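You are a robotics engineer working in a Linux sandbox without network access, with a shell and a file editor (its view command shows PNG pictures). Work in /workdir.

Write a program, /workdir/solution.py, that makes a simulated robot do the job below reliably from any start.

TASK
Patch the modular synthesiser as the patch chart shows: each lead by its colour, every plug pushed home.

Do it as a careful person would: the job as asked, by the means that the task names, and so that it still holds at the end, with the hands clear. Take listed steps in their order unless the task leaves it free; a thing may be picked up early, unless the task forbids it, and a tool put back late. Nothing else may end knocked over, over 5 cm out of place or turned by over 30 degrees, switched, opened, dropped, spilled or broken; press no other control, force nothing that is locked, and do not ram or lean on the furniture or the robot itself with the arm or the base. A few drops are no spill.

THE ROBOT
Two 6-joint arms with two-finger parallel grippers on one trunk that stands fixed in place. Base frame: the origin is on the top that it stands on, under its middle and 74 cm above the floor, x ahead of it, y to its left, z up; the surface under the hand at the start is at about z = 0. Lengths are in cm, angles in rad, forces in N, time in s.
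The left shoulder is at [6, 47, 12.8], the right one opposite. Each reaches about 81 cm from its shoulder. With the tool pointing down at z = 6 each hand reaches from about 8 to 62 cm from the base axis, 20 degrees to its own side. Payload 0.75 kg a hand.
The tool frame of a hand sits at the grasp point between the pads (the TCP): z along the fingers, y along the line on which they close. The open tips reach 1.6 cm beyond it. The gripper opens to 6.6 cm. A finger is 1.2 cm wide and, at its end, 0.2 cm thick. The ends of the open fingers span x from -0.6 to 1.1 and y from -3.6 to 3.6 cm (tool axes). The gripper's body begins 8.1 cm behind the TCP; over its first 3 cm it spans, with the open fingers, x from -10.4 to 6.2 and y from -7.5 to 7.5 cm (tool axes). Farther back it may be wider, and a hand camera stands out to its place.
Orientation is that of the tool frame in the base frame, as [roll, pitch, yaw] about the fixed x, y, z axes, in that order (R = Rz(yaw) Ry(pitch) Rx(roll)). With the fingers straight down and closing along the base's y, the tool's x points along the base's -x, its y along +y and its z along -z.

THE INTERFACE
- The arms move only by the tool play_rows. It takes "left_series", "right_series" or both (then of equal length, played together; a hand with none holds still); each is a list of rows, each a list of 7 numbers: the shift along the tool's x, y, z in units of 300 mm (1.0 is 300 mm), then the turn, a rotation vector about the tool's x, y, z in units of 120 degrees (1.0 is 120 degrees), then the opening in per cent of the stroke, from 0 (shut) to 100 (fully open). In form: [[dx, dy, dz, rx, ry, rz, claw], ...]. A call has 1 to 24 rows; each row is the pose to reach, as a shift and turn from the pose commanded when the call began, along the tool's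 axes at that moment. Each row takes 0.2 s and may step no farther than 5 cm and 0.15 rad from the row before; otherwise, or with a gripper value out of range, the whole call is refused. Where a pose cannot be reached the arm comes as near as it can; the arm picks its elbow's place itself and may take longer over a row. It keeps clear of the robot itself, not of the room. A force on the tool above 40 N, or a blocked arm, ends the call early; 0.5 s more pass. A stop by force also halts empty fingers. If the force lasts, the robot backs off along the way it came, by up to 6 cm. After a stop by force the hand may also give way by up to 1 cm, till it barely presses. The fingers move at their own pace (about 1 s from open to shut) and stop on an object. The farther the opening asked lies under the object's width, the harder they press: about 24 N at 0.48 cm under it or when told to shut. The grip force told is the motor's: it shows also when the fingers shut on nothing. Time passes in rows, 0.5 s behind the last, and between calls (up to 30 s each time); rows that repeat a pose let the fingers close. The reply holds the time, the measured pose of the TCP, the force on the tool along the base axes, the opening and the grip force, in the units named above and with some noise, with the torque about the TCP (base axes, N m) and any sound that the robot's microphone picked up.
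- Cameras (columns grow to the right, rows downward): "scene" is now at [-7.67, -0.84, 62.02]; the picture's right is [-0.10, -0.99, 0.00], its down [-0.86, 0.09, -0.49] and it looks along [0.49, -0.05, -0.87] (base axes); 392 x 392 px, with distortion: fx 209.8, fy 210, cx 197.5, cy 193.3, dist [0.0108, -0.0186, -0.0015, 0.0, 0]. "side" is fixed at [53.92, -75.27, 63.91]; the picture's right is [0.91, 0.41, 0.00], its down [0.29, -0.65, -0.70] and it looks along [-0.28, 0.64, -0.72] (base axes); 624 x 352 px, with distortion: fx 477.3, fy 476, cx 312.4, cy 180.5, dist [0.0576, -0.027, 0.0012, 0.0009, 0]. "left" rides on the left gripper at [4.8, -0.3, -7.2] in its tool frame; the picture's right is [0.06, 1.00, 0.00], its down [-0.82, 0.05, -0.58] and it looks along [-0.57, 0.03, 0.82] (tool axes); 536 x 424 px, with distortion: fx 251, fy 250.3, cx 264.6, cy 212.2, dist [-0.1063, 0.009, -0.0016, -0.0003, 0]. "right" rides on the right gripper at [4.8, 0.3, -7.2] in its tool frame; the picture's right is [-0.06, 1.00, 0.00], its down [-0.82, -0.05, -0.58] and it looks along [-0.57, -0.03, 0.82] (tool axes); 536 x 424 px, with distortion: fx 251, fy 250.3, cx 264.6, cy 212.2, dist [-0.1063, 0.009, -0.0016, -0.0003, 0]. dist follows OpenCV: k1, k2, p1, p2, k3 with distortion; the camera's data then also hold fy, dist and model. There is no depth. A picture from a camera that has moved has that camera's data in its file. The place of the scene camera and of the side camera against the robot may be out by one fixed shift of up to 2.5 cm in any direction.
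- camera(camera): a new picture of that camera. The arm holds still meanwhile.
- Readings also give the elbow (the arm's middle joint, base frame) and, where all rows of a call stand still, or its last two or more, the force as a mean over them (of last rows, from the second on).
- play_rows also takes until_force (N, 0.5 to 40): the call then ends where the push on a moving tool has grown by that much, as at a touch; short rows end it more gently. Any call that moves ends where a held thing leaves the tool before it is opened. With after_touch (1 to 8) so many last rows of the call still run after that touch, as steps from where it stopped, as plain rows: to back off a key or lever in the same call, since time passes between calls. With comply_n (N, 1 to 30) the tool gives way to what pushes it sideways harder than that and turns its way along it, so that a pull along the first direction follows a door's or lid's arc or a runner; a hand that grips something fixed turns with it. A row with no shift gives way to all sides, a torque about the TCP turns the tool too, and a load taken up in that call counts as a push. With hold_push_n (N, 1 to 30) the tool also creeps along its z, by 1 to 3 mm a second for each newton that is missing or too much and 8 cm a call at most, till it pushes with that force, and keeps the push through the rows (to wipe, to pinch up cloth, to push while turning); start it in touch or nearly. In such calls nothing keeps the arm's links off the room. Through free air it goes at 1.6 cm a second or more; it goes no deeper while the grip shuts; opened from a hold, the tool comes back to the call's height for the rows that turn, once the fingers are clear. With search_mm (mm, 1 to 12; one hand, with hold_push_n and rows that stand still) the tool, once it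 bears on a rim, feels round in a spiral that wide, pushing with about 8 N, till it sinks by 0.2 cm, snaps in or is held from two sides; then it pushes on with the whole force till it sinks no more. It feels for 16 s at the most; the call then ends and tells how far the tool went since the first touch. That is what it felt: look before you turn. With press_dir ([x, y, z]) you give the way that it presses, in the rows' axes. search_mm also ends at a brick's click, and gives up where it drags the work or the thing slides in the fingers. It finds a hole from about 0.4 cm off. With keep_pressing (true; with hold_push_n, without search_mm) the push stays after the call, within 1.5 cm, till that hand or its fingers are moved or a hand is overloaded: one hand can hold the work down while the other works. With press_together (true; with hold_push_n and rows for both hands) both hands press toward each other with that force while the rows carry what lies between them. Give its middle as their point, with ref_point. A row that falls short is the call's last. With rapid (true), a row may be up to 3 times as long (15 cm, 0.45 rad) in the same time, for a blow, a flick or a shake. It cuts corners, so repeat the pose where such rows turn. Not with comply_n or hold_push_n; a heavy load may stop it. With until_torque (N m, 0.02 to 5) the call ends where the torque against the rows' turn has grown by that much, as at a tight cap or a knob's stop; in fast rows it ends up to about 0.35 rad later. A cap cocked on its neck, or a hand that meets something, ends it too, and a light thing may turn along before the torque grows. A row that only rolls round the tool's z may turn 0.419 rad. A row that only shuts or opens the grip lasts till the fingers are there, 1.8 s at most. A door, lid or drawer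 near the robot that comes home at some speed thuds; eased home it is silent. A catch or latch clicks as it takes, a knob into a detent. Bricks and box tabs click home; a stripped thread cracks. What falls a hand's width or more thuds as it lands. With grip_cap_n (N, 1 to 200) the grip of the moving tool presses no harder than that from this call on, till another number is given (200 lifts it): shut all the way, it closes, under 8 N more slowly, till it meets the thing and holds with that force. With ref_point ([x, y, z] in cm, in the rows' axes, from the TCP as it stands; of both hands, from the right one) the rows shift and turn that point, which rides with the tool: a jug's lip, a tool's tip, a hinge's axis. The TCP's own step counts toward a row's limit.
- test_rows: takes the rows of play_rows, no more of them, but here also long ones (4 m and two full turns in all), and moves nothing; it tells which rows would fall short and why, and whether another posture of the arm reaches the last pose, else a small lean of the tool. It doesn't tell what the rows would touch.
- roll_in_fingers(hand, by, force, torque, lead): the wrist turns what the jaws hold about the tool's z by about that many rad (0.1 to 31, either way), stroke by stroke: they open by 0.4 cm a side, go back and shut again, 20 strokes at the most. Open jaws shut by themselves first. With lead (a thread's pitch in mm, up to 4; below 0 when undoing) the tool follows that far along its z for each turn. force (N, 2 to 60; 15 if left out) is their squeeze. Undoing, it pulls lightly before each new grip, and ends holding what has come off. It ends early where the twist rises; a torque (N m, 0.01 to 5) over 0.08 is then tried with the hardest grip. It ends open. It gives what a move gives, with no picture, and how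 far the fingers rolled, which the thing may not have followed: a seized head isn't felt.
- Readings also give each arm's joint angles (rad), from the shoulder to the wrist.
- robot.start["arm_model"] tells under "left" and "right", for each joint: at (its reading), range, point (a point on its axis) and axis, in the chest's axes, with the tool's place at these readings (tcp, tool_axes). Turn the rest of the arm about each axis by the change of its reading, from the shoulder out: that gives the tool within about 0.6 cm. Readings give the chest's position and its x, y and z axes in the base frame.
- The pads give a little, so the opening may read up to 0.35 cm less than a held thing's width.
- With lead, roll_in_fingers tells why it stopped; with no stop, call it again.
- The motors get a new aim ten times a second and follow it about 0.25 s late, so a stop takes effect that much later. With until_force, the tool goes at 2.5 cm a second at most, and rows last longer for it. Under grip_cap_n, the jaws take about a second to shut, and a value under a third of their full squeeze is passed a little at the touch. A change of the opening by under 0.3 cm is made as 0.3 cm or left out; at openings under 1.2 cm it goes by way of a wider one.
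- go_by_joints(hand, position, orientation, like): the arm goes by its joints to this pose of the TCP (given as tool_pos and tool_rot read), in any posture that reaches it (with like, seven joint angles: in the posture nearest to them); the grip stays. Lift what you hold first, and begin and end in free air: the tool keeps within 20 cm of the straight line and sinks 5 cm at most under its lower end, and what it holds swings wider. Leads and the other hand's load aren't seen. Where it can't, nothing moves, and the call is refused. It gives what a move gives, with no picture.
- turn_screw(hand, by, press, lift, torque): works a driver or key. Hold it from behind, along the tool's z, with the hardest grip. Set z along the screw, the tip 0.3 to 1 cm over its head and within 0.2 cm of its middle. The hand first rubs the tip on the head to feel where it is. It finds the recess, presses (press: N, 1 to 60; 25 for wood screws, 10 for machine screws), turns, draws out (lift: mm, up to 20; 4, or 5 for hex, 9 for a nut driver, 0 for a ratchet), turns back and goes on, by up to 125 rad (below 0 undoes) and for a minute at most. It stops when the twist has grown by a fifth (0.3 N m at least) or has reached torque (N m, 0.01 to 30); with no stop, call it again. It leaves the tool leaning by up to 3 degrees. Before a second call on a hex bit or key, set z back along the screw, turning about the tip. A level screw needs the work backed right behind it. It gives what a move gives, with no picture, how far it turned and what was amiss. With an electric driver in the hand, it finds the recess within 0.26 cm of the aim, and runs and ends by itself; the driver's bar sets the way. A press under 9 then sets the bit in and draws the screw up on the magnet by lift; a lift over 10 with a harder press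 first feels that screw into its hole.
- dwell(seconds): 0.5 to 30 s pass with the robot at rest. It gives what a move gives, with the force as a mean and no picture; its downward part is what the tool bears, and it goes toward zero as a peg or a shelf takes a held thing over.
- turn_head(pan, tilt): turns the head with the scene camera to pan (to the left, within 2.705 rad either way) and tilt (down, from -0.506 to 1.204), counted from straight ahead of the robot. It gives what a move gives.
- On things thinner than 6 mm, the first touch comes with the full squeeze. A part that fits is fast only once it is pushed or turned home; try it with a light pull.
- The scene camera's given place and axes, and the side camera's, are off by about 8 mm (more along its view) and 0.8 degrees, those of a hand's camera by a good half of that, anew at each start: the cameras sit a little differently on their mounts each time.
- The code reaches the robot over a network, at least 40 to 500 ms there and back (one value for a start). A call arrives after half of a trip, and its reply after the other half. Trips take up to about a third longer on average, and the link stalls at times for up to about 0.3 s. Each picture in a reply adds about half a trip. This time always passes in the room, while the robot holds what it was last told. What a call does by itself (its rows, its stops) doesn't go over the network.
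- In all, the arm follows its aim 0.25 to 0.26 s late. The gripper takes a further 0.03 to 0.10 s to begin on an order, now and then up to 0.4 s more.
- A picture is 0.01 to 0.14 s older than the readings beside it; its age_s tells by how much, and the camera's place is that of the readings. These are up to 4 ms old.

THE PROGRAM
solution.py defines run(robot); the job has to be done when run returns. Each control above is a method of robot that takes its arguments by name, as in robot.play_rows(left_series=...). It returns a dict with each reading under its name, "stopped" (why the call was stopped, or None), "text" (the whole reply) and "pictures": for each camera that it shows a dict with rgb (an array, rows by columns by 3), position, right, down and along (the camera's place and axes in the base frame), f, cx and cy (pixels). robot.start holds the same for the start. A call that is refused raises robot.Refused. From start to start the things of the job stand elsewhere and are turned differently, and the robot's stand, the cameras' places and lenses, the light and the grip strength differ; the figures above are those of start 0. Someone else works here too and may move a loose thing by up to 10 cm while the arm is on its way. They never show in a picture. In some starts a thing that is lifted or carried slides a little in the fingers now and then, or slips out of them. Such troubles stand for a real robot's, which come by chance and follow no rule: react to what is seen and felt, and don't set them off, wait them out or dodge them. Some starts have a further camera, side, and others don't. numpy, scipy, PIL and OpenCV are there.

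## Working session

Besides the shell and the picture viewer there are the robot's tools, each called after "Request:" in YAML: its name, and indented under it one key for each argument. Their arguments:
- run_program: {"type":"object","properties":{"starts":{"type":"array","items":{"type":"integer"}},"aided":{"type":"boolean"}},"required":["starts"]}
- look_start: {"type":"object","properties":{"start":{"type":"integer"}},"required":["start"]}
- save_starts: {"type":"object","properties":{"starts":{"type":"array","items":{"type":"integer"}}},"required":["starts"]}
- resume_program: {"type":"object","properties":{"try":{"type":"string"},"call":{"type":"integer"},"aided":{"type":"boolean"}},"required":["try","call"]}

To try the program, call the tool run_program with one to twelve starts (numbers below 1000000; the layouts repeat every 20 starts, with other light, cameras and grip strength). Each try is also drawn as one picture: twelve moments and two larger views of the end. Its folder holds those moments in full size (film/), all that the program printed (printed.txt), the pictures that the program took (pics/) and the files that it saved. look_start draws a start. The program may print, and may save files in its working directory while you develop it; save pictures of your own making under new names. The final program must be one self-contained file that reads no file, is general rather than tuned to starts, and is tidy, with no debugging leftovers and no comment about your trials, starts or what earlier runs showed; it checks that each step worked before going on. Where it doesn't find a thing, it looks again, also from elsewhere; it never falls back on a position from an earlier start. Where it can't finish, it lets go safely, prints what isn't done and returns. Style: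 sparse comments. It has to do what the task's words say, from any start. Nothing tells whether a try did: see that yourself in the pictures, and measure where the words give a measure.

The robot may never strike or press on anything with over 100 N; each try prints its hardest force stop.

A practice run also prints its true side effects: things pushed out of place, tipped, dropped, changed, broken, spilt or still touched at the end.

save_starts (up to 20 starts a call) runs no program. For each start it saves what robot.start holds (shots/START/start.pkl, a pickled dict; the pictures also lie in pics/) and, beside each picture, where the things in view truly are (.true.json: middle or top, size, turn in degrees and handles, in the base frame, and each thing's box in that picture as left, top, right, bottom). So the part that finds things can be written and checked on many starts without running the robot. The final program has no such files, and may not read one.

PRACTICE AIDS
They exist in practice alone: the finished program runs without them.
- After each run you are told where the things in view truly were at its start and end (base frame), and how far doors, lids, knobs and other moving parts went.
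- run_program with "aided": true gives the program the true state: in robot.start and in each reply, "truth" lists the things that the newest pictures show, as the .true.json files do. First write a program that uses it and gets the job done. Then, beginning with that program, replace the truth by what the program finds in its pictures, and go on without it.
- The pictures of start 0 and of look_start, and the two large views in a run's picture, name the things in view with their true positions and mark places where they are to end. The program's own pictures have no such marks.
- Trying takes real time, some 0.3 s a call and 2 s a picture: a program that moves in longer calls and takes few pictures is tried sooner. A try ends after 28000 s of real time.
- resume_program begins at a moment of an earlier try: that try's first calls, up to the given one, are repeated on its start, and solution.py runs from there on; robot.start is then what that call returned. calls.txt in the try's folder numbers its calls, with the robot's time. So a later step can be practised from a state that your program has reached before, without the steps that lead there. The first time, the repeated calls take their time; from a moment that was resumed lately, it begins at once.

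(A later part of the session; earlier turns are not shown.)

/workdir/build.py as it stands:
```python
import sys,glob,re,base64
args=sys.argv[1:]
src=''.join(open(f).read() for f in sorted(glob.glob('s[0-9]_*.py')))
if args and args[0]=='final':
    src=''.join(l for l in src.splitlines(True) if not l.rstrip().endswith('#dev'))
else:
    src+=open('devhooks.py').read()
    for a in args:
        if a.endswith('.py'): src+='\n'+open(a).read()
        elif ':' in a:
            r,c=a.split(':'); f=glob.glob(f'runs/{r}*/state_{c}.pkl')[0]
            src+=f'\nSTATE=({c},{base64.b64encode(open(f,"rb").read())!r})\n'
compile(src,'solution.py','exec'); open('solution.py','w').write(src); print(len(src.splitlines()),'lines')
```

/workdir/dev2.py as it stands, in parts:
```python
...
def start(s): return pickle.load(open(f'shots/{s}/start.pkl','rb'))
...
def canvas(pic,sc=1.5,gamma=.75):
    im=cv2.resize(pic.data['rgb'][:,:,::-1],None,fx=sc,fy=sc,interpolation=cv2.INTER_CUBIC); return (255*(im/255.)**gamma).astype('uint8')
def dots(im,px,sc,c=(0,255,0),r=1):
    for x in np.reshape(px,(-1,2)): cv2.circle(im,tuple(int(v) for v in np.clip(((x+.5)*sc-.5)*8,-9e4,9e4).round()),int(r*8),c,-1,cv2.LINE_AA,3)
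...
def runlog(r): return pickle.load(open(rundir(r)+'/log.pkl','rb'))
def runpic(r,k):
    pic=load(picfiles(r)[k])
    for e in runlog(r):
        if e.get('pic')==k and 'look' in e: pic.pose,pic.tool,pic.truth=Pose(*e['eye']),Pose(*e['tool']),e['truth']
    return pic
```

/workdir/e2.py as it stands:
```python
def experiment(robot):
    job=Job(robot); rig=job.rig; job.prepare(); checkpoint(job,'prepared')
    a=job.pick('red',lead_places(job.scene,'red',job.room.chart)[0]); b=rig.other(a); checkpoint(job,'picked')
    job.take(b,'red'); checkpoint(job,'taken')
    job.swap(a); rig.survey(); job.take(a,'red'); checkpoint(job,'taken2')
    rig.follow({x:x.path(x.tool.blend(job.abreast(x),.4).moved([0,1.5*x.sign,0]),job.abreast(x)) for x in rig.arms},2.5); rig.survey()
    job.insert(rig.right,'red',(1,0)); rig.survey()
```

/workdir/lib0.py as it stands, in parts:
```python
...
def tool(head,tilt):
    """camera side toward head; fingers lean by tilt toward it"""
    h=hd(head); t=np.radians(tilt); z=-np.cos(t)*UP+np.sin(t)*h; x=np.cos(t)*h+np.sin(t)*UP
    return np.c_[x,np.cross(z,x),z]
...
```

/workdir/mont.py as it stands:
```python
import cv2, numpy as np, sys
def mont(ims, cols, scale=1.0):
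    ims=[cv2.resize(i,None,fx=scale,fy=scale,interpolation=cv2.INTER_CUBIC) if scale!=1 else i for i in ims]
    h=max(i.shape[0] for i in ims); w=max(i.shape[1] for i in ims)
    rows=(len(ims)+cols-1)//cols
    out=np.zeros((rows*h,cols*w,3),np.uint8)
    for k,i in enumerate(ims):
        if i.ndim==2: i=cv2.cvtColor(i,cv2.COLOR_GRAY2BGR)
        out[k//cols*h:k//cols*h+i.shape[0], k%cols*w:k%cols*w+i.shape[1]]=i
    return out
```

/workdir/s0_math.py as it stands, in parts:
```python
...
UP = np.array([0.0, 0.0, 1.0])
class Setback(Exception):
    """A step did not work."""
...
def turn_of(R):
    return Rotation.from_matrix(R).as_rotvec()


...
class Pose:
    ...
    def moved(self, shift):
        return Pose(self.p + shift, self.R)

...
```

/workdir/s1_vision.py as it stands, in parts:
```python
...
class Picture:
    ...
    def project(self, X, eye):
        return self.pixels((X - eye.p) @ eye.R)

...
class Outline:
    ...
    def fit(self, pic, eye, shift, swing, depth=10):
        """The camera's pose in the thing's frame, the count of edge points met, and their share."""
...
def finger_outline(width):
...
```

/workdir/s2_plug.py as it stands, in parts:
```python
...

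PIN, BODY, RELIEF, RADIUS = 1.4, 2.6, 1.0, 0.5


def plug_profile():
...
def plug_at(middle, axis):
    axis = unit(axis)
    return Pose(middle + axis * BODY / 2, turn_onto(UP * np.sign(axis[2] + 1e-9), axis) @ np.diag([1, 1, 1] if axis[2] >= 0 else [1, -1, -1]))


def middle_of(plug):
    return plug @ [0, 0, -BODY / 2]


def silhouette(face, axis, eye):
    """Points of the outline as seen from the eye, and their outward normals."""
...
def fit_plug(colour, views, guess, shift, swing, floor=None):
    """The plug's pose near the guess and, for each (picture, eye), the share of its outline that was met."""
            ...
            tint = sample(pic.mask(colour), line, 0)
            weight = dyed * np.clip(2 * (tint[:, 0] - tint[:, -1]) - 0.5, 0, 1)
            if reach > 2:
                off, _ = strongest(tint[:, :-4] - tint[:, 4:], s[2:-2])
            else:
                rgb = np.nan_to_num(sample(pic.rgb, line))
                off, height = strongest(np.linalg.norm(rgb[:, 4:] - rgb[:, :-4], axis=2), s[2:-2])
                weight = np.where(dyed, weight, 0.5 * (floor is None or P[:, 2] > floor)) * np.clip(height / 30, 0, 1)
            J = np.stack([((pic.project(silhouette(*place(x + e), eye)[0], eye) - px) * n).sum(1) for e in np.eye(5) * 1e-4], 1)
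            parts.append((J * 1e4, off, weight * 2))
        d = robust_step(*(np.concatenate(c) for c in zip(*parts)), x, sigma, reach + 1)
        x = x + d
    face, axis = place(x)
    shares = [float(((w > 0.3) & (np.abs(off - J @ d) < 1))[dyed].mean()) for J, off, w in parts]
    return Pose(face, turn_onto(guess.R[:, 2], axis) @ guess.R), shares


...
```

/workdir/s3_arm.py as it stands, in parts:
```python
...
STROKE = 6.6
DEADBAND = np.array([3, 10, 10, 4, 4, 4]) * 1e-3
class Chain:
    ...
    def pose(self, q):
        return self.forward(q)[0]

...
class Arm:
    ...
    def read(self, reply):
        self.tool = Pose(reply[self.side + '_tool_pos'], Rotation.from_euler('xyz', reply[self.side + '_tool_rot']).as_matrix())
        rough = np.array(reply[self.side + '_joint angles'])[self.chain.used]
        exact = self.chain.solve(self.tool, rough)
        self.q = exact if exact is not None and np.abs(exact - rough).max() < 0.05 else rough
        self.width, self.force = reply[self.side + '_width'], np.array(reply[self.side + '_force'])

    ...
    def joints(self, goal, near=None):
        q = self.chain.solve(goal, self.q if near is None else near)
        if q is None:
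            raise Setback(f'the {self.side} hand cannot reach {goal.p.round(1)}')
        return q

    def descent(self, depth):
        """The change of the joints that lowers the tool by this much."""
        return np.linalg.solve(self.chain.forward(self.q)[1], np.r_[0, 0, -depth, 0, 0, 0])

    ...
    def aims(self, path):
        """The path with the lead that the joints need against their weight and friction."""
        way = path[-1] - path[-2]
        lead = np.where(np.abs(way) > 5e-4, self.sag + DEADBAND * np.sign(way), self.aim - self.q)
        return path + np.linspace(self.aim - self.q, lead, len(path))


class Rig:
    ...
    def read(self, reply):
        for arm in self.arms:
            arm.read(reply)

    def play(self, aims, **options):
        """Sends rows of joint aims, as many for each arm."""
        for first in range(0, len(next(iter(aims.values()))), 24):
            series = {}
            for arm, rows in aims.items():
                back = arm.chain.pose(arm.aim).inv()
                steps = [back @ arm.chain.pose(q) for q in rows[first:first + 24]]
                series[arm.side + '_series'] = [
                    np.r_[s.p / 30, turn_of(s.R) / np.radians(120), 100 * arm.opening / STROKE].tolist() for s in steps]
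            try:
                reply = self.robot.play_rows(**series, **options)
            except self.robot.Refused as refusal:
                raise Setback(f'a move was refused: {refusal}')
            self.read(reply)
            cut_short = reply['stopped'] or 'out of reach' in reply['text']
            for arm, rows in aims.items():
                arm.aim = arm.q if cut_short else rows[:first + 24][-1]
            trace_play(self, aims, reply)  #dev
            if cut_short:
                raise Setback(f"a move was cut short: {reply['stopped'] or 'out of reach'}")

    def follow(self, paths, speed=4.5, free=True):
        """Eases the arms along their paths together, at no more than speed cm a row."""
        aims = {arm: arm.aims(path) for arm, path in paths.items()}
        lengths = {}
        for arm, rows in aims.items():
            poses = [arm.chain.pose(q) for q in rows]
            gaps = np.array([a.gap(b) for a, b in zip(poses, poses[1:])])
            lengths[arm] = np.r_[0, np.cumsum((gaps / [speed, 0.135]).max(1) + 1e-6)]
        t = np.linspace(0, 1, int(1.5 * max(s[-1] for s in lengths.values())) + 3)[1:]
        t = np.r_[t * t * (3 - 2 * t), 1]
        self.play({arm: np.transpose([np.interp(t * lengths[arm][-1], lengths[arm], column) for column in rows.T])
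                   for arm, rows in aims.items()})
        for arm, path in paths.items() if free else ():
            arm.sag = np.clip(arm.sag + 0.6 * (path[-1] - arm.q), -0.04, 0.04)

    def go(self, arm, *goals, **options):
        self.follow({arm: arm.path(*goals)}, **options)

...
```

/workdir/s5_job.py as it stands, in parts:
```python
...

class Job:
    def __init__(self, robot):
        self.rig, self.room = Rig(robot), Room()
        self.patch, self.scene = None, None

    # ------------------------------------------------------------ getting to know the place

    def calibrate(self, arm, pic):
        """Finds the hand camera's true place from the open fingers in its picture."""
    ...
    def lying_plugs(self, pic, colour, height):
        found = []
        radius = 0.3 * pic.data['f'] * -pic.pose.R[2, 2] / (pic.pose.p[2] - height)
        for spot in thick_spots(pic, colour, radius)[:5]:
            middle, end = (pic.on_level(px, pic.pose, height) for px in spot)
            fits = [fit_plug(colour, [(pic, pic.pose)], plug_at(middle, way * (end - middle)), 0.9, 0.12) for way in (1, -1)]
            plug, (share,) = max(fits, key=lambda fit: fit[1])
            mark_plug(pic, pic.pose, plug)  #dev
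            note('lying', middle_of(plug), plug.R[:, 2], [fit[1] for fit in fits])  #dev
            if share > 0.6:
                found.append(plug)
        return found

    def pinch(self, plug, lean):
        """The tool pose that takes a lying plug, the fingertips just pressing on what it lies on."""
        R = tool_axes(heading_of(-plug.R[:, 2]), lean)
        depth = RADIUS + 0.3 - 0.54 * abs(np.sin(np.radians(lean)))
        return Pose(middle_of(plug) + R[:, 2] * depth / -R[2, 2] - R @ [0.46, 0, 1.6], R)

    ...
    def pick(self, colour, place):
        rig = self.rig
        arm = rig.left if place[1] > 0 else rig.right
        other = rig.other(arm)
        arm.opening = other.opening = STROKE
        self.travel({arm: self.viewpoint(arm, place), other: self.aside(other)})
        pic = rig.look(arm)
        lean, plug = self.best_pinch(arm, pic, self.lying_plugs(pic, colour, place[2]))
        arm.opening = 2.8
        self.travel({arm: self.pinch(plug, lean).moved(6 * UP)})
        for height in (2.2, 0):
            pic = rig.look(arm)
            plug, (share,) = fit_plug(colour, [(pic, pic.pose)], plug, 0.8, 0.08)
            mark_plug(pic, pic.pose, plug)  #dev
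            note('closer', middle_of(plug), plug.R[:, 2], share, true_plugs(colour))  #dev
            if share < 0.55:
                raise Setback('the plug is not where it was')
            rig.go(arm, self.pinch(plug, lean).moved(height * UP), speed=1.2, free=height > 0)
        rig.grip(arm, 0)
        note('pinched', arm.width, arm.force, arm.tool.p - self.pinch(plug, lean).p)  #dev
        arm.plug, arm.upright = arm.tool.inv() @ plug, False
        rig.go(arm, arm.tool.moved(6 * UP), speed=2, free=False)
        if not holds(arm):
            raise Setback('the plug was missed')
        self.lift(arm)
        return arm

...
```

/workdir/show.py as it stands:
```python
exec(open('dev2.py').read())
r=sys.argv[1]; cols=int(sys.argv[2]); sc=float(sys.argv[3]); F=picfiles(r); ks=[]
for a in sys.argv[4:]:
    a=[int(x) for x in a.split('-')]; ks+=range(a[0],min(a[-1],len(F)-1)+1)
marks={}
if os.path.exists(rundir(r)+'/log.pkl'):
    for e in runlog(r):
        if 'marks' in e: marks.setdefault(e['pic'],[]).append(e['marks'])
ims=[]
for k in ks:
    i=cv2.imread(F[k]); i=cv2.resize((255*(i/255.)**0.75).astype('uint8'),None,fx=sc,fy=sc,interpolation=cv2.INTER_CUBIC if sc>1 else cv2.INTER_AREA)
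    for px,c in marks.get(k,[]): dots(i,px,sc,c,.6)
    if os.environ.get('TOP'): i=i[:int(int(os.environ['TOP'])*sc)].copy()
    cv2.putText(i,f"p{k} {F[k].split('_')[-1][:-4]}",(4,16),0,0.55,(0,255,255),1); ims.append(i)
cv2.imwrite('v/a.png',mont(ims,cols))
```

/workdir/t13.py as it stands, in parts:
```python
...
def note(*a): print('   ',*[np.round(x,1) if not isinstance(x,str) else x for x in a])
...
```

```bash
cd /workdir && python3 show.py last 3 1.0 6-8 && python3 - <<'E'
exec(open('dev2.py').read())
for e in runlog('last'):
    if 'aim' in e and e['side']=='left' and e['call']>8: print(e['call'],e['p'],e['force'],(e['aim']-e['q'])*1000,e['sag']*1000,e['width'])
    if 'look' in e: print('look',e['pic'],e['eye'][0],e['tool'][0])
E
```

```text
look 1 [27.65 13.73 30.33] [32.33 14.05 23.05]
look 2 [ 27.15 -14.66  34.17] [ 31.92 -15.    26.88]
look 5 [ 21.643 -11.195  29.43 ] [ 29.853 -11.819  28.895]
look 6 [15.915 21.375 23.625] [18.566 21.327 15.883]
10 [21.67 20.84  6.35] [ 0.5 -1.1  3.3] [-0.151  7.986  7.975 -0.169 -4.52  -0.253] [ 1.043  0.369 -7.156 -0.276  2.407 -0.735] 2.79
look 7 [18.644 19.723 13.882] [21.678 20.859  6.367]
12 [21.75 21.69  2.55] [ 1.  -0.9  3.1] [-0.359 12.751  3.218 -0.359 -4.633  5.526] [-0.672 -1.061 -4.077 -2.612  0.651  1.954] 2.79
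look 8 [18.721 20.534 10.043] [21.76  21.71   2.536]
14 [21.83 21.63  1.77] [-0.7  2.5  5.8] [0. 0. 0. 0. 0. 0.] [ 1.316  1.226 -5.7   -3.66  -0.119  6.497] 2.71
```

View /workdir/v/a.png

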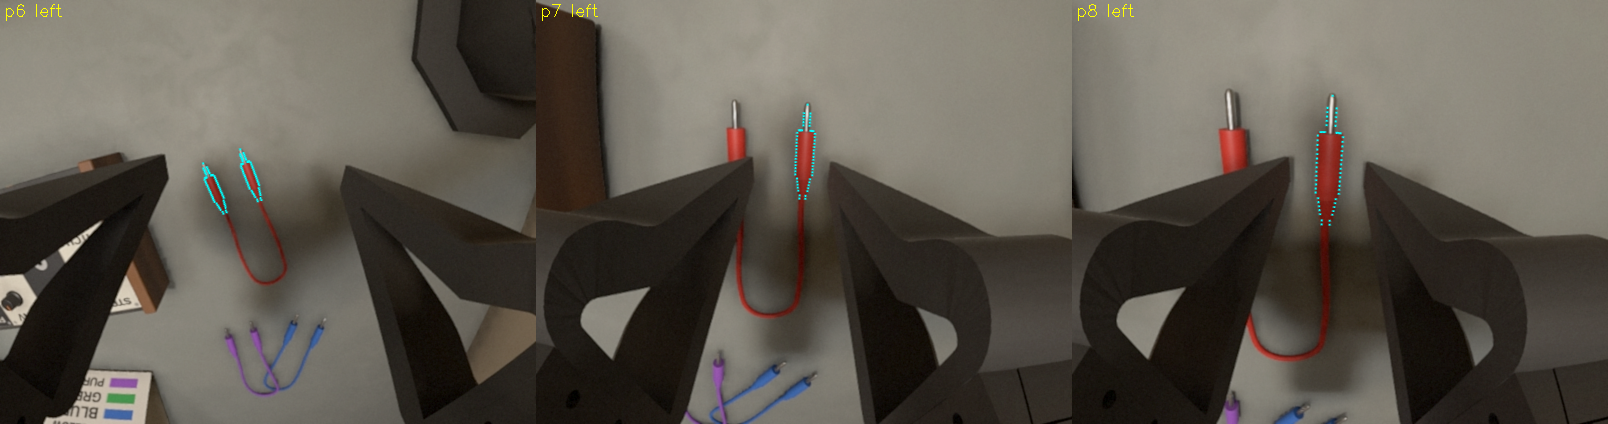

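```bash
cd /workdir && cat > t14.py <<'E'
exec(open('dev2.py').read())
D=[]
for s in range(20):
    st=start(s)
    for side in ('left','right'):
        arm=Arm(st,side); pic=Picture(st['pictures'][side])
        eye,_,sh=finger_outline(STROKE).fit(pic,arm.mount,.55,.008); D.append(np.r_[(eye.p-arm.mount.p)@arm.mount.R,sh,arm.mount.p])
D=np.array(D); print(D.mean(0),D.std(0)); print(D[:2])
st=start(0); arm=Arm(st,'left'); ims=[]
for k,w in ((1,6.6),(6,6.6),(7,2.79),(8,2.79)):
    pic=runpic('last',k); O=finger_outline(w); eye,met,sh=O.fit(pic,arm.mount,.55,.008); print(k,eye.p,met,sh,np.degrees(turn_of(arm.mount.R.T@eye.R)))
    if k==1: e1=eye
    im=canvas(pic,3); dots(im,pic.project(O.P,e1),3); ims.append(im[300:750,350:1250])
    if k>6:
        g=plug_at(np.array([21.2,21.4,0]),np.array([-.92,-.39,0])); p,s=fit_plug('red',[(pic,pic.pose)],g,.8,.08); print('plug',middle_of(p),p.R[:,2],s)
        dots(im,pic.project(np.r_[silhouette(p.p,p.R[:,2],pic.pose)[0],[p@[0,0,PIN]]],pic.pose),3,(255,255,0)); ims[-1]=im[250:700,350:1250]
cv2.imwrite('v/a.png',mont(ims,2))
E
python3 t14.py
```

```text
[-0.027 -0.103  0.111  0.87   4.75   0.002 -7.248] [0.264 0.253 0.485 0.145 0.054 0.289 0.019]
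[[ 0.357 -0.025  0.484  0.99   4.751 -0.255 -7.237]
 [ 0.378  0.388  0.491  0.923  4.84   0.287 -7.246]]
1 [ 4.514  0.115 -6.825] 101 0.9901960784313726 [-0.07   0.003 -0.385]
6 [ 4.522  0.124 -6.826] 119 0.8947368421052632 [-0.112 -0.031 -0.338]
7 [ 4.52   0.124 -6.847] 82 0.7130434782608696 [-0.046 -0.006 -0.217]
plug [21.184 21.342 -0.482] [-0.917 -0.398 -0.029] [0.94]
8 [ 4.712  0.041 -7.418] 64 0.49230769230769234 [ 0.027  0.042 -0.325]
plug [21.17  21.482 -0.155] [-0.918 -0.395 -0.027] [0.86]
```

View /workdir/v/a.png

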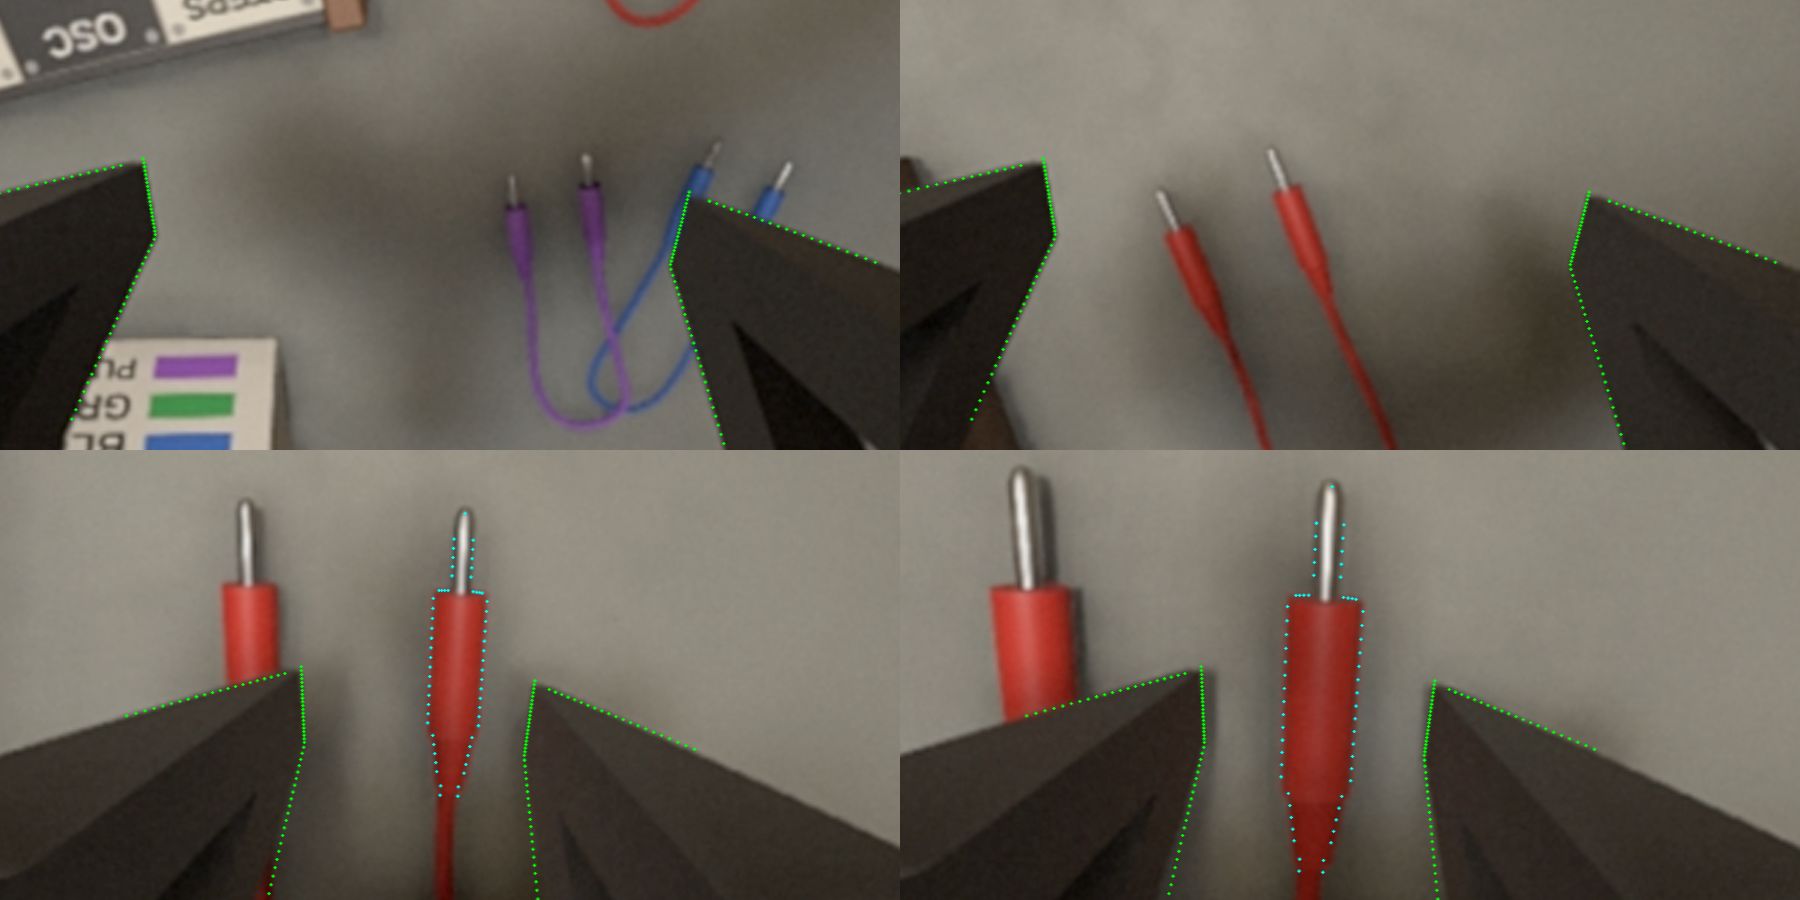

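```bash
cd /workdir && python3 - <<'E'
s=open('s3_arm.py').read()
s=s.replace('''            if cut_short:
                raise Setback(f"a move was cut short: {reply['stopped'] or 'out of reach'}")
''','''            if reply['stopped'] and 'until_force' in options:
                return
            if cut_short:
                raise Setback(f"a move was cut short: {reply['stopped'] or 'out of reach'}")
''')
s=s.replace("def follow(self, paths, speed=4.5, free=True):","def follow(self, paths, speed=4.5, free=True, **options):")
s=s.replace('''                   for arm, rows in aims.items()})
        for arm, path''','''                   for arm, rows in aims.items()}, **options)
        for arm, path''')
open('s3_arm.py','w').write(s)
s=open('s2_plug.py').read()
s=s.replace('''            J = np.stack([((pic.project(silhouette''','''            off = off + EDGE_BIAS
            J = np.stack([((pic.project(silhouette''').replace("PIN, BODY, RELIEF, RADIUS = 1.4, 2.6, 1.0, 0.5\n","PIN, BODY, RELIEF, RADIUS = 1.4, 2.6, 1.0, 0.5\nEDGE_BIAS = 0.45\n")
open('s2_plug.py','w').write(s)
s=open('s5_job.py').read()
s=s.replace('''            if share > 0.6:
                found.append(plug)
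''','''            if share > 0.6:
                found.append(grounded(plug, pic))
''').replace('''                raise Setback('the plug is not where it was')
            rig.go(arm, self.pinch(plug, lean).moved(height * UP), speed=1.2, free=height > 0)
''','''                raise Setback('the plug is not where it was')
            plug = grounded(plug, pic)
            rig.go(arm, self.pinch(plug, lean).moved(height * UP), speed=1.2, free=height > 0, **({} if height else {'until_force': 15}))
''').replace('''class Job:''','''def grounded(plug, pic):
    """The plug shifted along the line of sight onto the table, unless it is plainly higher."""
    sight, height = middle_of(plug) - pic.pose.p, middle_of(plug)[2] - RADIUS
    return plug.moved(sight * height / -sight[2]) if height < -0.12 * sight[2] else plug


class Job:''')
open('s5_job.py','w').write(s)
E
python3 t14.py | tail -4; python3 build.py e2.py
```

```text
7 [ 4.52   0.124 -6.847] 82 0.7130434782608696 [-0.046 -0.006 -0.217]
plug [21.089 21.275  0.228] [-0.917 -0.397 -0.029] [0.96]
8 [ 4.712  0.041 -7.418] 64 0.49230769230769234 [ 0.027  0.042 -0.325]
plug [21.114 21.463  0.224] [-0.919 -0.393 -0.024] [0.92]
1122 lines
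```

Request:
run_program:
  starts: [0]
  aided: true

```text
start 0: the program ran to its end; ended at 81 s after 66 calls; force stops 0; side effects: synth red lead a is still touched; synth red lead b is still touched; synth red lead a does not stay where it was left; picture: runs/010_start0/film.png
truly, at the start (base frame, cm): red synth lead middle [29.1, 23.5, 0.2]; red plug middle [21.3, 22.4, 0.5], turned 112.0 degrees; red plug middle [22.6, 19.0, 0.5], turned 112.0 degrees; yellow synth lead middle [21.3, -23.7, 0.2]; yellow plug middle [13.4, -23.0, 0.5], turned 98.0 degrees; yellow plug middle [13.9, -26.6, 0.5], turned 98.0 degrees; blue synth lead middle [48.4, 27.7, 0.2]; blue plug middle [41.3, 31.3, 0.5], turned 77.0 degrees; blue plug middle [40.5, 27.8, 0.5], turned 76.0 degrees; green synth lead middle [47.9, -41.6, 0.2]; green plug middle [42.3, -36.0, 0.5], turned 58.0 degrees; green plug middle [40.4, -39.1, 0.5], turned 58.0 degrees; purple synth lead middle [49.4, 23.9, 0.4]; purple plug middle [41.4, 23.4, 0.5], turned 105.0 degrees; purple plug middle [42.5, 20.3, 0.5], turned 104.0 degrees; modular synthesiser middle [30.2, -3.7, 3.1], turned -77.0 degrees
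truly, at the end (base frame, cm): red synth lead middle [29.3, 6.2, 17.4]; red plug middle [28.5, 3.9, 8.3], turned -151.0 degrees; red plug middle [30.5, 9.4, 11.6], turned -112.0 degrees; yellow synth lead middle [21.3, -23.7, 0.2]; yellow plug middle [13.4, -23.0, 0.5], turned 98.0 degrees; yellow plug middle [13.9, -26.6, 0.5], turned 98.0 degrees; blue synth lead middle [48.4, 27.7, 0.2]; blue plug middle [41.3, 31.3, 0.5], turned 77.0 degrees; blue plug middle [40.5, 27.8, 0.5], turned 76.0 degrees; green synth lead middle [47.9, -41.6, 0.2]; green plug middle [42.3, -36.0, 0.5], turned 58.0 degrees; green plug middle [40.4, -39.1, 0.5], turned 58.0 degrees; purple synth lead middle [49.4, 23.9, 0.4]; purple plug middle [41.4, 23.4, 0.5], turned 105.0 degrees; purple plug middle [42.5, 20.3, 0.5], turned 104.0 degrees; modular synthesiser middle [30.2, -3.7, 3.1], turned -77.0 degrees
```

```bash
cd /workdir && tail -n +11 $(ls -td runs/*|head -1)/notes.txt | grep -v '^  ' | cut -c1-260
```

```text
[9 p6] lying [22.37 17.51  0.72] [-0.91 -0.41 -0.01] [[0.6], [1.0]]
[9 p6] lying [21.82 21.2   0.58] [ 0.92  0.4  -0.01] [[0.54], [0.08]]
[9 p6] pinches [(np.float64(2.9), 0), (np.float64(5.0), 10), (np.float64(5.7), -10), (np.float64(9.4), 20), (np.float64(9.4), -20), (np.float64(10.1), -30)]
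[11 p7] closer [22.16 17.78  0.27] [-0.92 -0.39 -0.02] 0.98 [([21.3, 22.4, 0.5], 90), ([22.6, 19.0, 0.5], 90)]
[13 p8] closer [22.15 17.96  0.35] [-0.92 -0.38 -0.03] 0.86 [([21.3, 22.4, 0.5], 90), ([22.6, 19.0, 0.5], 90)]
[14 p8] TEXT ["stopped in row 5 (left hand): the force on the tool changed by as much as was asked; the commanded pose now lies on the row's line, as far along as the tool got"]
[15 p8] pinched 0.81 [ 1.1 -2.1  2. ] [ 0.07 -0.04  0.51]
[17 p8] CHECKPOINT picked t 28.9
[19 p9] hanging [19.92 -2.26 11.17] [-0.14 -0.17 -0.98] 0.92 expected [18.   0.  14.5] [([20.6, -2.7, 11.2], 3), ([18.8, 6.0, 31.0], 75)]
[19 p9] take (np.float64(9.104664624168347), np.float64(0.2299555507109063))
[21 p10] hanging [20.42 -0.63 11.39] [-0.16 -0.15 -0.98] 0.9 expected [19.92 -2.26 11.17] [([21.3, -1.0, 11.0], 6), ([18.8, 6.0, 31.0], 74)]
[21 p10] hanging [20.19 -0.16 19.77] [ 0.24  0.3  -0.92] 0.3 expected [19.92 -2.26 11.17] [([21.3, -1.0, 11.0], 6), ([18.8, 6.0, 31.0], 74)]
[21 p10] hanging [20.37 -0.67 11.38] [ 0.1   0.11 -0.99] 0.96 expected [19.92 -2.26 11.17] [([21.3, -1.0, 11.0], 6), ([18.8, 6.0, 31.0], 74)]
[21 p10] take (np.float64(3.9724359607768407), np.float64(0.3630919458528202))
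[23 p11] hanging [20.93 -0.84 11.05] [ 0.06  0.04 -1.  ] 0.82 expected [20.37 -0.67 11.38] [([21.3, -1.0, 11.0], 6), ([18.8, 6.0, 31.1], 74)]
[23 p11] hanging [20.93 -0.84 10.9 ] [ 0.37  0.28 -0.89] 0.72 expected [20.37 -0.67 11.38] [([21.3, -1.0, 11.0], 6), ([18.8, 6.0, 31.1], 74)]
[23 p11] hanging [19.39 -1.4  19.31] [ 0.56  0.49 -0.66] 0.26 expected [20.37 -0.67 11.38] [([21.3, -1.0, 11.0], 6), ([18.8, 6.0, 31.1], 74)]
[23 p11] take (np.float64(0.5858719077663989), np.float64(0.08007533681678292))
[25 p11] taken 0.84 [ 1.99 -0.08  1.63] [ 0.82 -0.    0.57]
[25 p11] CHECKPOINT taken t 39.2
[30 p13] hanging [17.04  0.08 15.88] [-0.17  0.04 -0.98] 0.9 expected [18.   0.  17.5] [([18.3, -6.3, 31.9], 43), ([19.1, 0.6, 15.9], 7)]
[30 p13] hanging [ 9.61 -0.45 16.07] [ 0.68  0.39 -0.63] 0.22 expected [18.   0.  17.5] [([18.3, -6.3, 31.9], 43), ([19.1, 0.6, 15.9], 7)]
[30 p13] hanging [10.48 -3.38 15.05] [ 0.97  0.2  -0.12] 0.26 expected [18.   0.  17.5] [([18.3, -6.3, 31.9], 43), ([19.1, 0.6, 15.9], 7)]
[30 p13] take (np.float64(7.689661585090466), np.float64(0.18358570866227977))
[32 p14] hanging [17.5  -0.19 16.36] [-0.14 -0.01 -0.99] 0.9 expected [17.04  0.08 15.88] [([18.3, -6.3, 31.9], 43), ([19.1, 0.5, 15.9], 7)]
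[32 p14] hanging [12.46 -4.24 16.07] [ 0.71  0.31 -0.63] 0.34 expected [17.04  0.08 15.88] [([18.3, -6.3, 31.9], 43), ([19.1, 0.5, 15.9], 7)]
[32 p14] hanging [12.19 -3.73 16.27] [ 0.82  0.19 -0.54] 0.34 expected [17.04  0.08 15.88] [([18.3, -6.3, 31.9], 43), ([19.1, 0.5, 15.9], 7)]
[32 p14] take (np.float64(3.1870922031988167), np.float64(0.06059570465189114))
[34 p15] hanging [17.96 -0.56 16.23] [-0.15  0.02 -0.99] 0.82 expected [17.5  -0.19 16.36] [([18.3, -6.3, 31.9], 43), ([19.5, 0.2, 15.9], 8)]
[34 p15] hanging [13.91 -3.56 16.95] [ 0.53  0.3  -0.79] 0.28 expected [17.5  -0.19 16.36] [([18.3, -6.3, 31.9], 43), ([19.5, 0.2, 15.9], 8)]
[34 p15] hanging [13.67 -3.82 16.79] [ 0.83  0.18 -0.53] 0.14 expected [17.5  -0.19 16.36] [([18.3, -6.3, 31.9], 43), ([19.5, 0.2, 15.9], 8)]
[34 p15] take (np.float64(0.5841826239048397), np.float64(0.03584787322034639))
[36 p15] taken 0.84 [ 1.74 -0.    1.5 ] [ 0.82 -0.    0.57]
[36 p15] CHECKPOINT taken2 t 54.2
[38 p16] watch 19.22 [30.33 10.96 13.53] -68.61 55.0
[40 p17] panel left 313 0.79 [31.52 -3.32  5.64]
[41 p18] panel right 69 0.24 [33.41 -2.41  5.2 ]
[43 p19] panel right 166 0.88 [29.91 -3.61  5.21]
[44 p20] panel left 283 0.71 [31.37 -2.96  5.02]
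[44 p20] plug [0.76, 0.26] in hand [ 2.09 -0.04  1.43] [ 0.82 -0.    0.58] face [-6.64  0.11  4.11] axis [-0.02  0.02 -1.  ] [([28.7, 2.7, 10.2], 2), ([30.6, 9.3, 12.0], 1)]
[44 p20] CHECKPOINT over jack t 62.7
[45 p20] lowered [-1.77  1.77 -4.45  4.2  -0.4  -3.99] [0.08 0.06 0.01]
[46 p21] panel right 149 0.77 [29.99 -3.57  5.22]
[47 p22] panel left 239 0.6 [31.4  -2.96  5.  ]
[47 p22] plug [0.74, 0.4] in hand [ 2.11 -0.03  1.41] [0.82 0.   0.57] face [-7.71  0.21  2.53] axis [-0.   -0.01 -1.  ] [([28.6, 3.8, 8.7], 1), ([30.6, 9.3, 11.9], 1)]
[47 p22] HOVER [-0.1   0.09  1.13] 0.7
[48 p22] lowered [-1.26 -1.44  7.12 -1.54 -3.88  3.5 ] [ 0.   -0.14 -0.16]
[49 p23] panel right 158 0.8 [29.89 -3.53  5.21]
[50 p24] panel left 239 0.6 [31.4  -2.96  5.01]
[50 p24] plug [0.74, 0.48] in hand [ 2.12 -0.01  1.38] [0.83 0.01 0.56] face [-7.5   0.11  1.81] axis [-0.01 -0.01 -1.  ] [([28.6, 3.6, 7.9], 1), ([30.5, 9.3, 11.8], 1)]
[50 p24] HOVER [ 0.11 -0.    0.41] 0.55
[51 p24] lowered [ 0.85  3.92 -7.04  0.55  4.47 -2.71] [0.03 0.12 0.04]
[52 p25] panel right 153 0.81 [29.91 -3.54  5.21]
[53 p26] panel left 232 0.59 [31.38 -2.96  4.99]
[53 p26] plug [0.78, 0.46] in hand [ 2.12 -0.01  1.39] [0.82 0.   0.57] face [-7.77  0.19  1.96] axis [ 0.    0.01 -1.  ] [([28.6, 3.9, 8.1], 2), ([30.5, 9.4, 11.8], 1)]
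[53 p26] HOVER [-0.15  0.1   0.56] 0.41
[54 p26] lowered [ 0.14 -6.71  9.2  -9.56 -0.8  11.03] [ 0.01 -0.15  0.15]
[55 p27] panel right 151 0.78 [29.91 -3.54  5.2 ]
[56 p28] panel left 237 0.6 [31.38 -2.97  4.98]
[56 p28] plug [0.74, 0.42] in hand [ 2.11 -0.01  1.39] [0.82 0.01 0.57] face [-7.53  0.13  2.07] axis [-0.01  0.01 -1.  ] [([28.6, 3.6, 8.2], 2), ([30.5, 9.4, 11.7], 1)]
[56 p28] HOVER [0.08 0.05 0.67] 0.9
[57 p28] lowered [ -0.63   3.77  -7.83   9.34   1.9  -11.83] [ 0.02  0.1  -0.03]
[58 p29] panel right 152 0.76 [29.91 -3.52  5.22]
[59 p30] panel left 233 0.59 [31.38 -2.97  5.  ]
[59 p30] plug [0.8, 0.42] in hand [ 2.11 -0.01  1.38] [0.82 0.01 0.57] face [-7.74  0.18  1.84] axis [ 0.   -0.01 -1.  ] [([28.6, 3.9, 8.0], 1), ([30.5, 9.4, 11.7], 1)]
[59 p30] HOVER [-0.11  0.07  0.44] 0.39
[60 p30] lowered [-3.54 -0.68  8.88 -4.84 -6.52  9.59] [ 0.11 -0.18 -0.24]
[61 p31] panel right 156 0.77 [29.93 -3.53  5.19]
[62 p32] panel left 232 0.59 [31.37 -2.97  5.  ]
[62 p32] plug [0.72, 0.4] in hand [ 2.11 -0.04  1.39] [ 0.82 -0.    0.57] face [-7.46  0.2   1.7 ] axis [ 0.01 -0.   -1.  ] [([28.6, 3.6, 7.8], 1), ([30.5, 9.4, 11.7], 1)]
[62 p32] HOVER [0.17 0.1  0.3 ] 0.64
[63 p32] lowered [ 2.03 -3.1  -4.97  1.53  2.87 -3.44] [-0.06  0.13  0.33]
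[64 p33] panel right 158 0.82 [29.92 -3.53  5.21]
[65 p34] panel left 239 0.6 [31.38 -2.97  5.01]
[65 p34] plug [0.72, 0.32] in hand [ 2.11 -0.02  1.39] [0.84 0.   0.55] face [-7.83  0.13  2.2 ] axis [-0.01 -0.02 -1.  ] [([28.5, 3.9, 8.3], 2), ([30.5, 9.4, 11.7], 1)]
[65 p34] HOVER [-0.22  0.    0.8 ] 1.45
[65 p34] CHECKPOINT hover t 80.0
[66 p35] t 80.0 real time 150.9 cpu 7.85
```

```bash
cd /workdir && python3 show.py last 3 1.1 6 9 11 12 15 16 18 33 34
```

```text
(no output)
```

View /workdir/v/a.png

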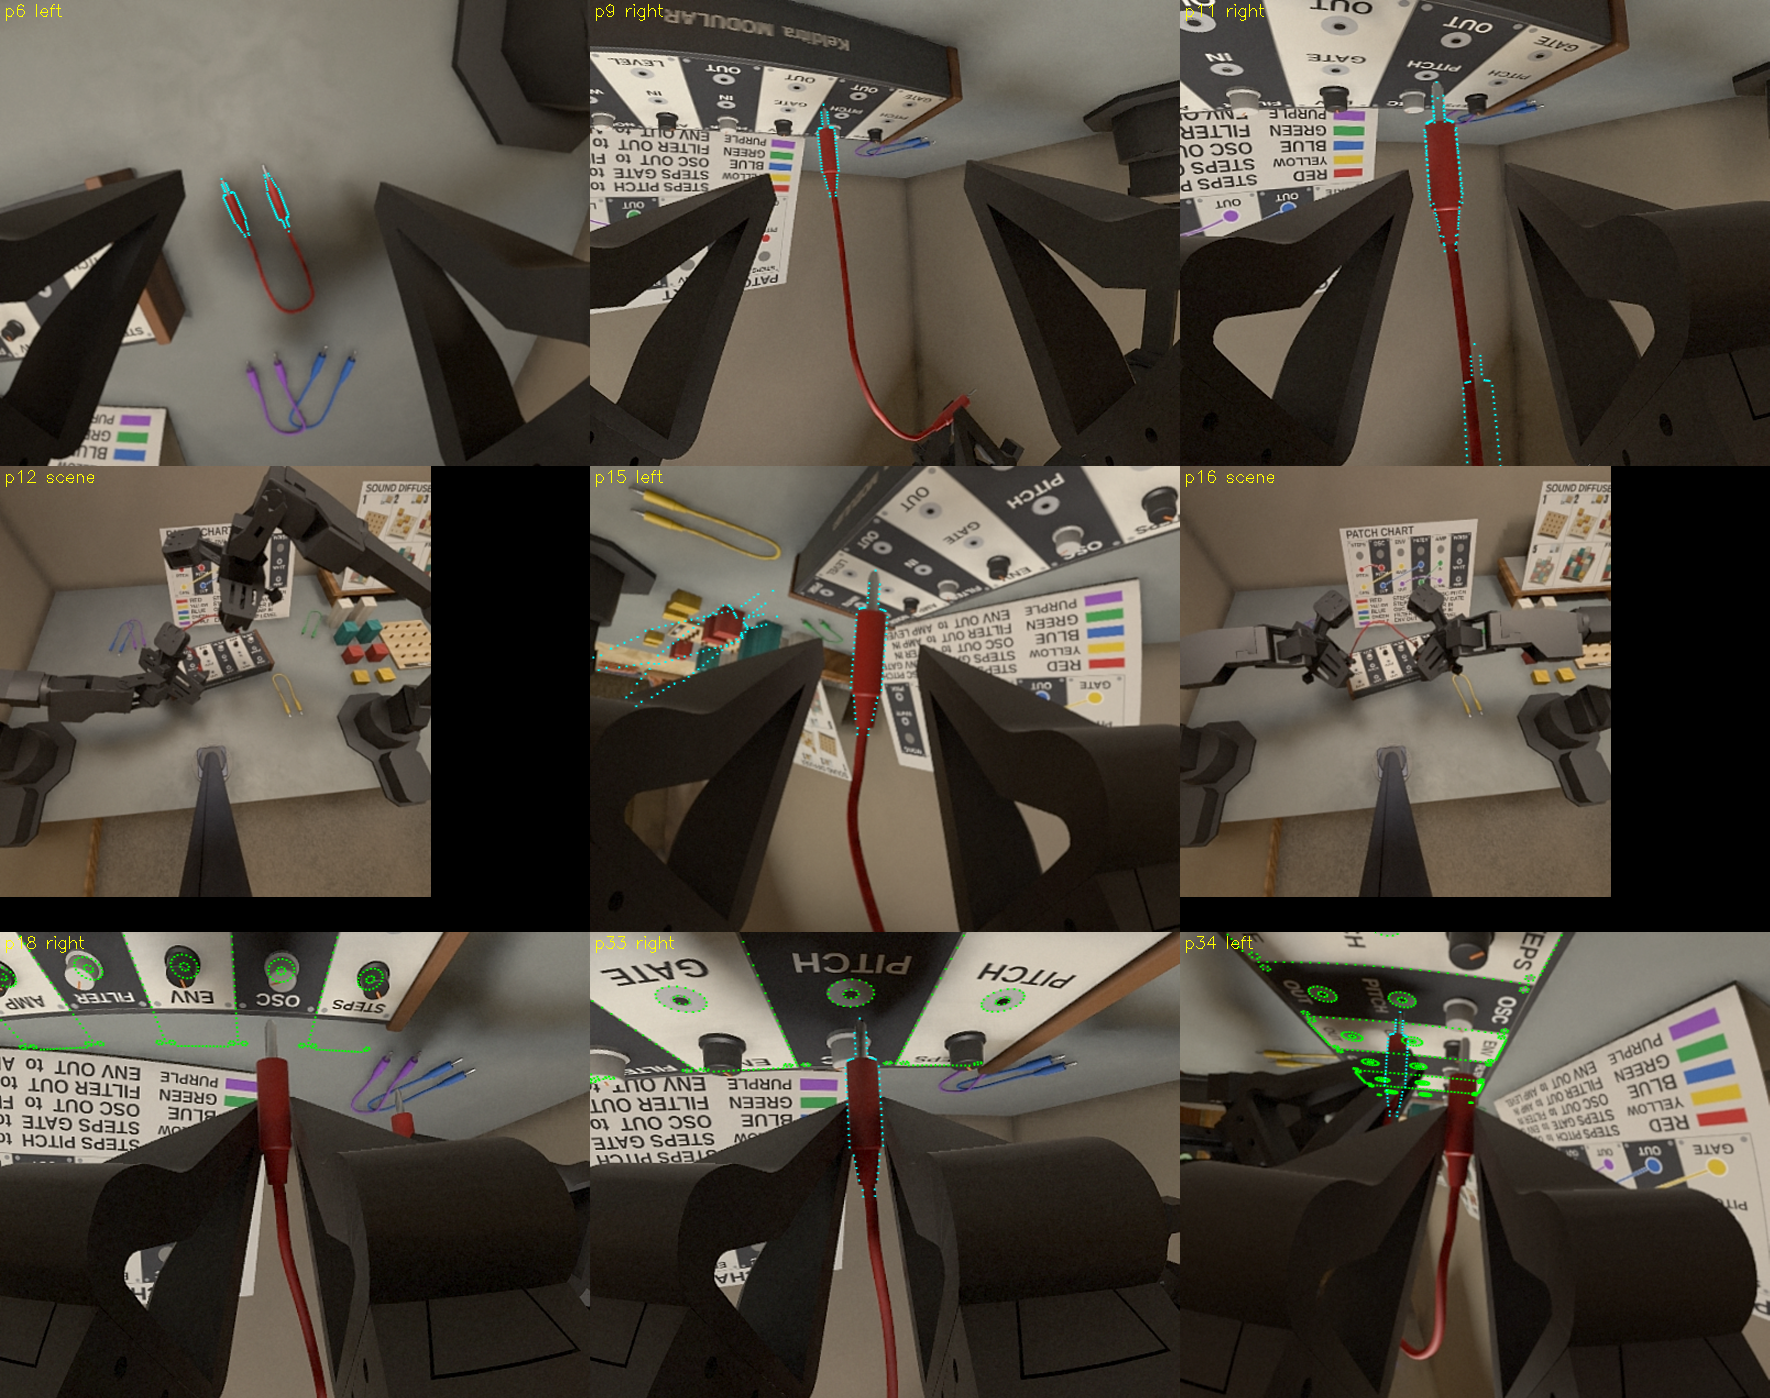

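```bash
cd /workdir && python3 - <<'E'
exec(open('dev2.py').read())
np.set_printoptions(precision=1)
L=[e for e in runlog('last') if 'aim' in e and e['side']=='right' and e['call']>41]
q0=L[1]['q']
for e in L: print(e['call'],'aim',(e['aim']-q0)*1000,'q',(e['q']-q0)*1000,'d',(e['aim']-e['q'])*1000,e['force'])
st=start(0); arm=Arm(st,'right'); arm.q=q0; print(arm.descent(-1.5)*1000, q0)
E
sed -n 44,50p runs/010_start0/calls.txt | cut -c1-700; grep -n "def \|back" exp.py | head -30
```

```text
42 aim [ -1.  -53.   56.9 -21.1 -15.8  20.7] q [ -4.4 -58.5  51.6 -23.6  -6.2  19.6] d [ 3.4  5.5  5.3  2.5 -9.6  1.2] [0.  1.5 4.2]
45 aim [-2.6  5.6  7.8  1.4 -7.9  3. ] q [0. 0. 0. 0. 0. 0.] d [-2.6  5.6  7.8  1.4 -7.9  3. ] [-0.6  1.2  2.8]
48 aim [  2.5  17.   19.8 -34.2  -6.1  42.6] q [  3.9  10.   19.2 -37.1  -2.   43.1] d [-1.4  7.1  0.7  3.  -4.  -0.5] [-0.6 -2.4  1.3]
51 aim [  6.6  22.1  10.6 -38.    4.2  40.6] q [  8.8  18.9   2.8 -40.4  12.7  38.4] d [-2.2  3.2  7.7  2.4 -8.5  2.2] [0.1 1.8 3. ]
54 aim [  5.2  19.4  13.6 -31.1   2.1  38.5] q [  7.6   9.5  15.1 -43.1   9.8  47.3] d [-2.4  9.9 -1.5 12.  -7.7 -8.8] [-0.5  1.9  2.6]
57 aim [ 4.2 28.1 -3.8 -4.3  7.5  6.7] q [  5.9  22.  -10.1  -6.9  17.1   3.7] d [-1.7  6.1  6.3  2.7 -9.6  3. ] [-0.5  2.2  3.4]
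60 aim [  6.   24.5   5.3 -19.9   6.5  25.1] q [  4.2  17.7   7.9 -27.4   9.6  31.7] d [ 1.8  6.8 -2.5  7.5 -3.1 -6.6] [0.  0.  1.3]
63 aim [  7.9  21.8   4.7 -24.3   3.4  35.4] q [  8.1  11.9   2.3 -30.3   9.3  38.6] d [-0.2  9.9  2.4  6.  -5.9 -3.1] [-0.3  1.3  3.5]
[  0.  -24.8 -15.   35.5  15.7 -50.9] [ 1.4  0.5  1.6 -1.2  0.8  1.7]
44 63.0 s camera
45 65.2 s play_rows
46 65.3 s camera
47 65.5 s camera
48 67.6 s play_rows
49 67.6 s camera
50 67.8 s camera
1:def run(robot):
6:    def look(s=1.2):
17:    def target(h):
20:    def precise(p,Rn):
22:        back=qn+np.array([.012,-.035,-.03,.012,.015,.015])
23:        ps=[L.c.fk(q)[:2] for q in (back,back,qn+(back-qn)*.5,qn,qn)]
```

```bash
cd /workdir && cat > e3.py <<'E'
def resumed(job):
    rig=job.rig; arm=rig.right; rng=np.random.default_rng(1)
    base=arm.tool.moved(1.0*UP); q0=arm.joints(base); lead0=arm.aim-arm.q
    P=lambda:(arm.tool.p-base.p)*10
    # noise
    for k in range(3):
        r=rig.robot.dwell(seconds=.5); rig.read(r); note('still',P(),r['right_tool_rot'],r['right_joint angles'],r['right_force'])
    rise0=arm.descent(-1.5)
    def trial(name,make,n=8):
        D=[];PP=[]
        for k in range(n):
            off=rng.uniform(-.15,.15,3); aim=arm.joints(base.moved(off))+lead0
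            rig.play({arm:make(aim)}); D.append((arm.tool.p-base.p-off)*10); PP.append(off*10)
        D=np.array(D); PP=np.array(PP); note(name,'mean',D.mean(0),'std',D.std(0)); note(np.c_[PP,D].T)
    for m,rows in ((3,3),(5,3),(5,7)):
        rise=np.sign(rise0)*np.maximum(np.abs(rise0),m*DEADBAND)
        trial(f'rise{m},{rows}',lambda aim:np.r_[[aim+rise*.7],aim+np.outer(np.r_[1,np.linspace(1,0,rows+1),0],rise)])
    amp=3*DEADBAND*np.sign(rise0)
    trial('dither',lambda aim:aim+np.outer(np.repeat([1,-.8,.65,-.52,.42,-.33,.25,-.18,.1,0],2),amp))
    trial('dither1',lambda aim:aim+np.outer([1,-.9,.8,-.7,.62,-.54,.46,-.38,.3,-.22,.15,-.08,0,0],amp))
    # creep
    aim=arm.aim
    for j,st in ((2,.004),(1,.004),(0,.002)):
        out=[]
        for k in list(range(1,8))+list(range(6,-8,-1)):
            a=aim.copy(); a[j]+=k*st; rig.play({arm:[a]}); out.append((arm.q-q0)[j]*1000)
        note('creep',j,np.round(out,1).tolist())
E
python3 build.py e3.py 010:65; head -3 runs/010_start0/calls.txt
```

```text
1144 lines
1 0.1 s camera
2 0.2 s camera
3 3.1 s play_rows
```

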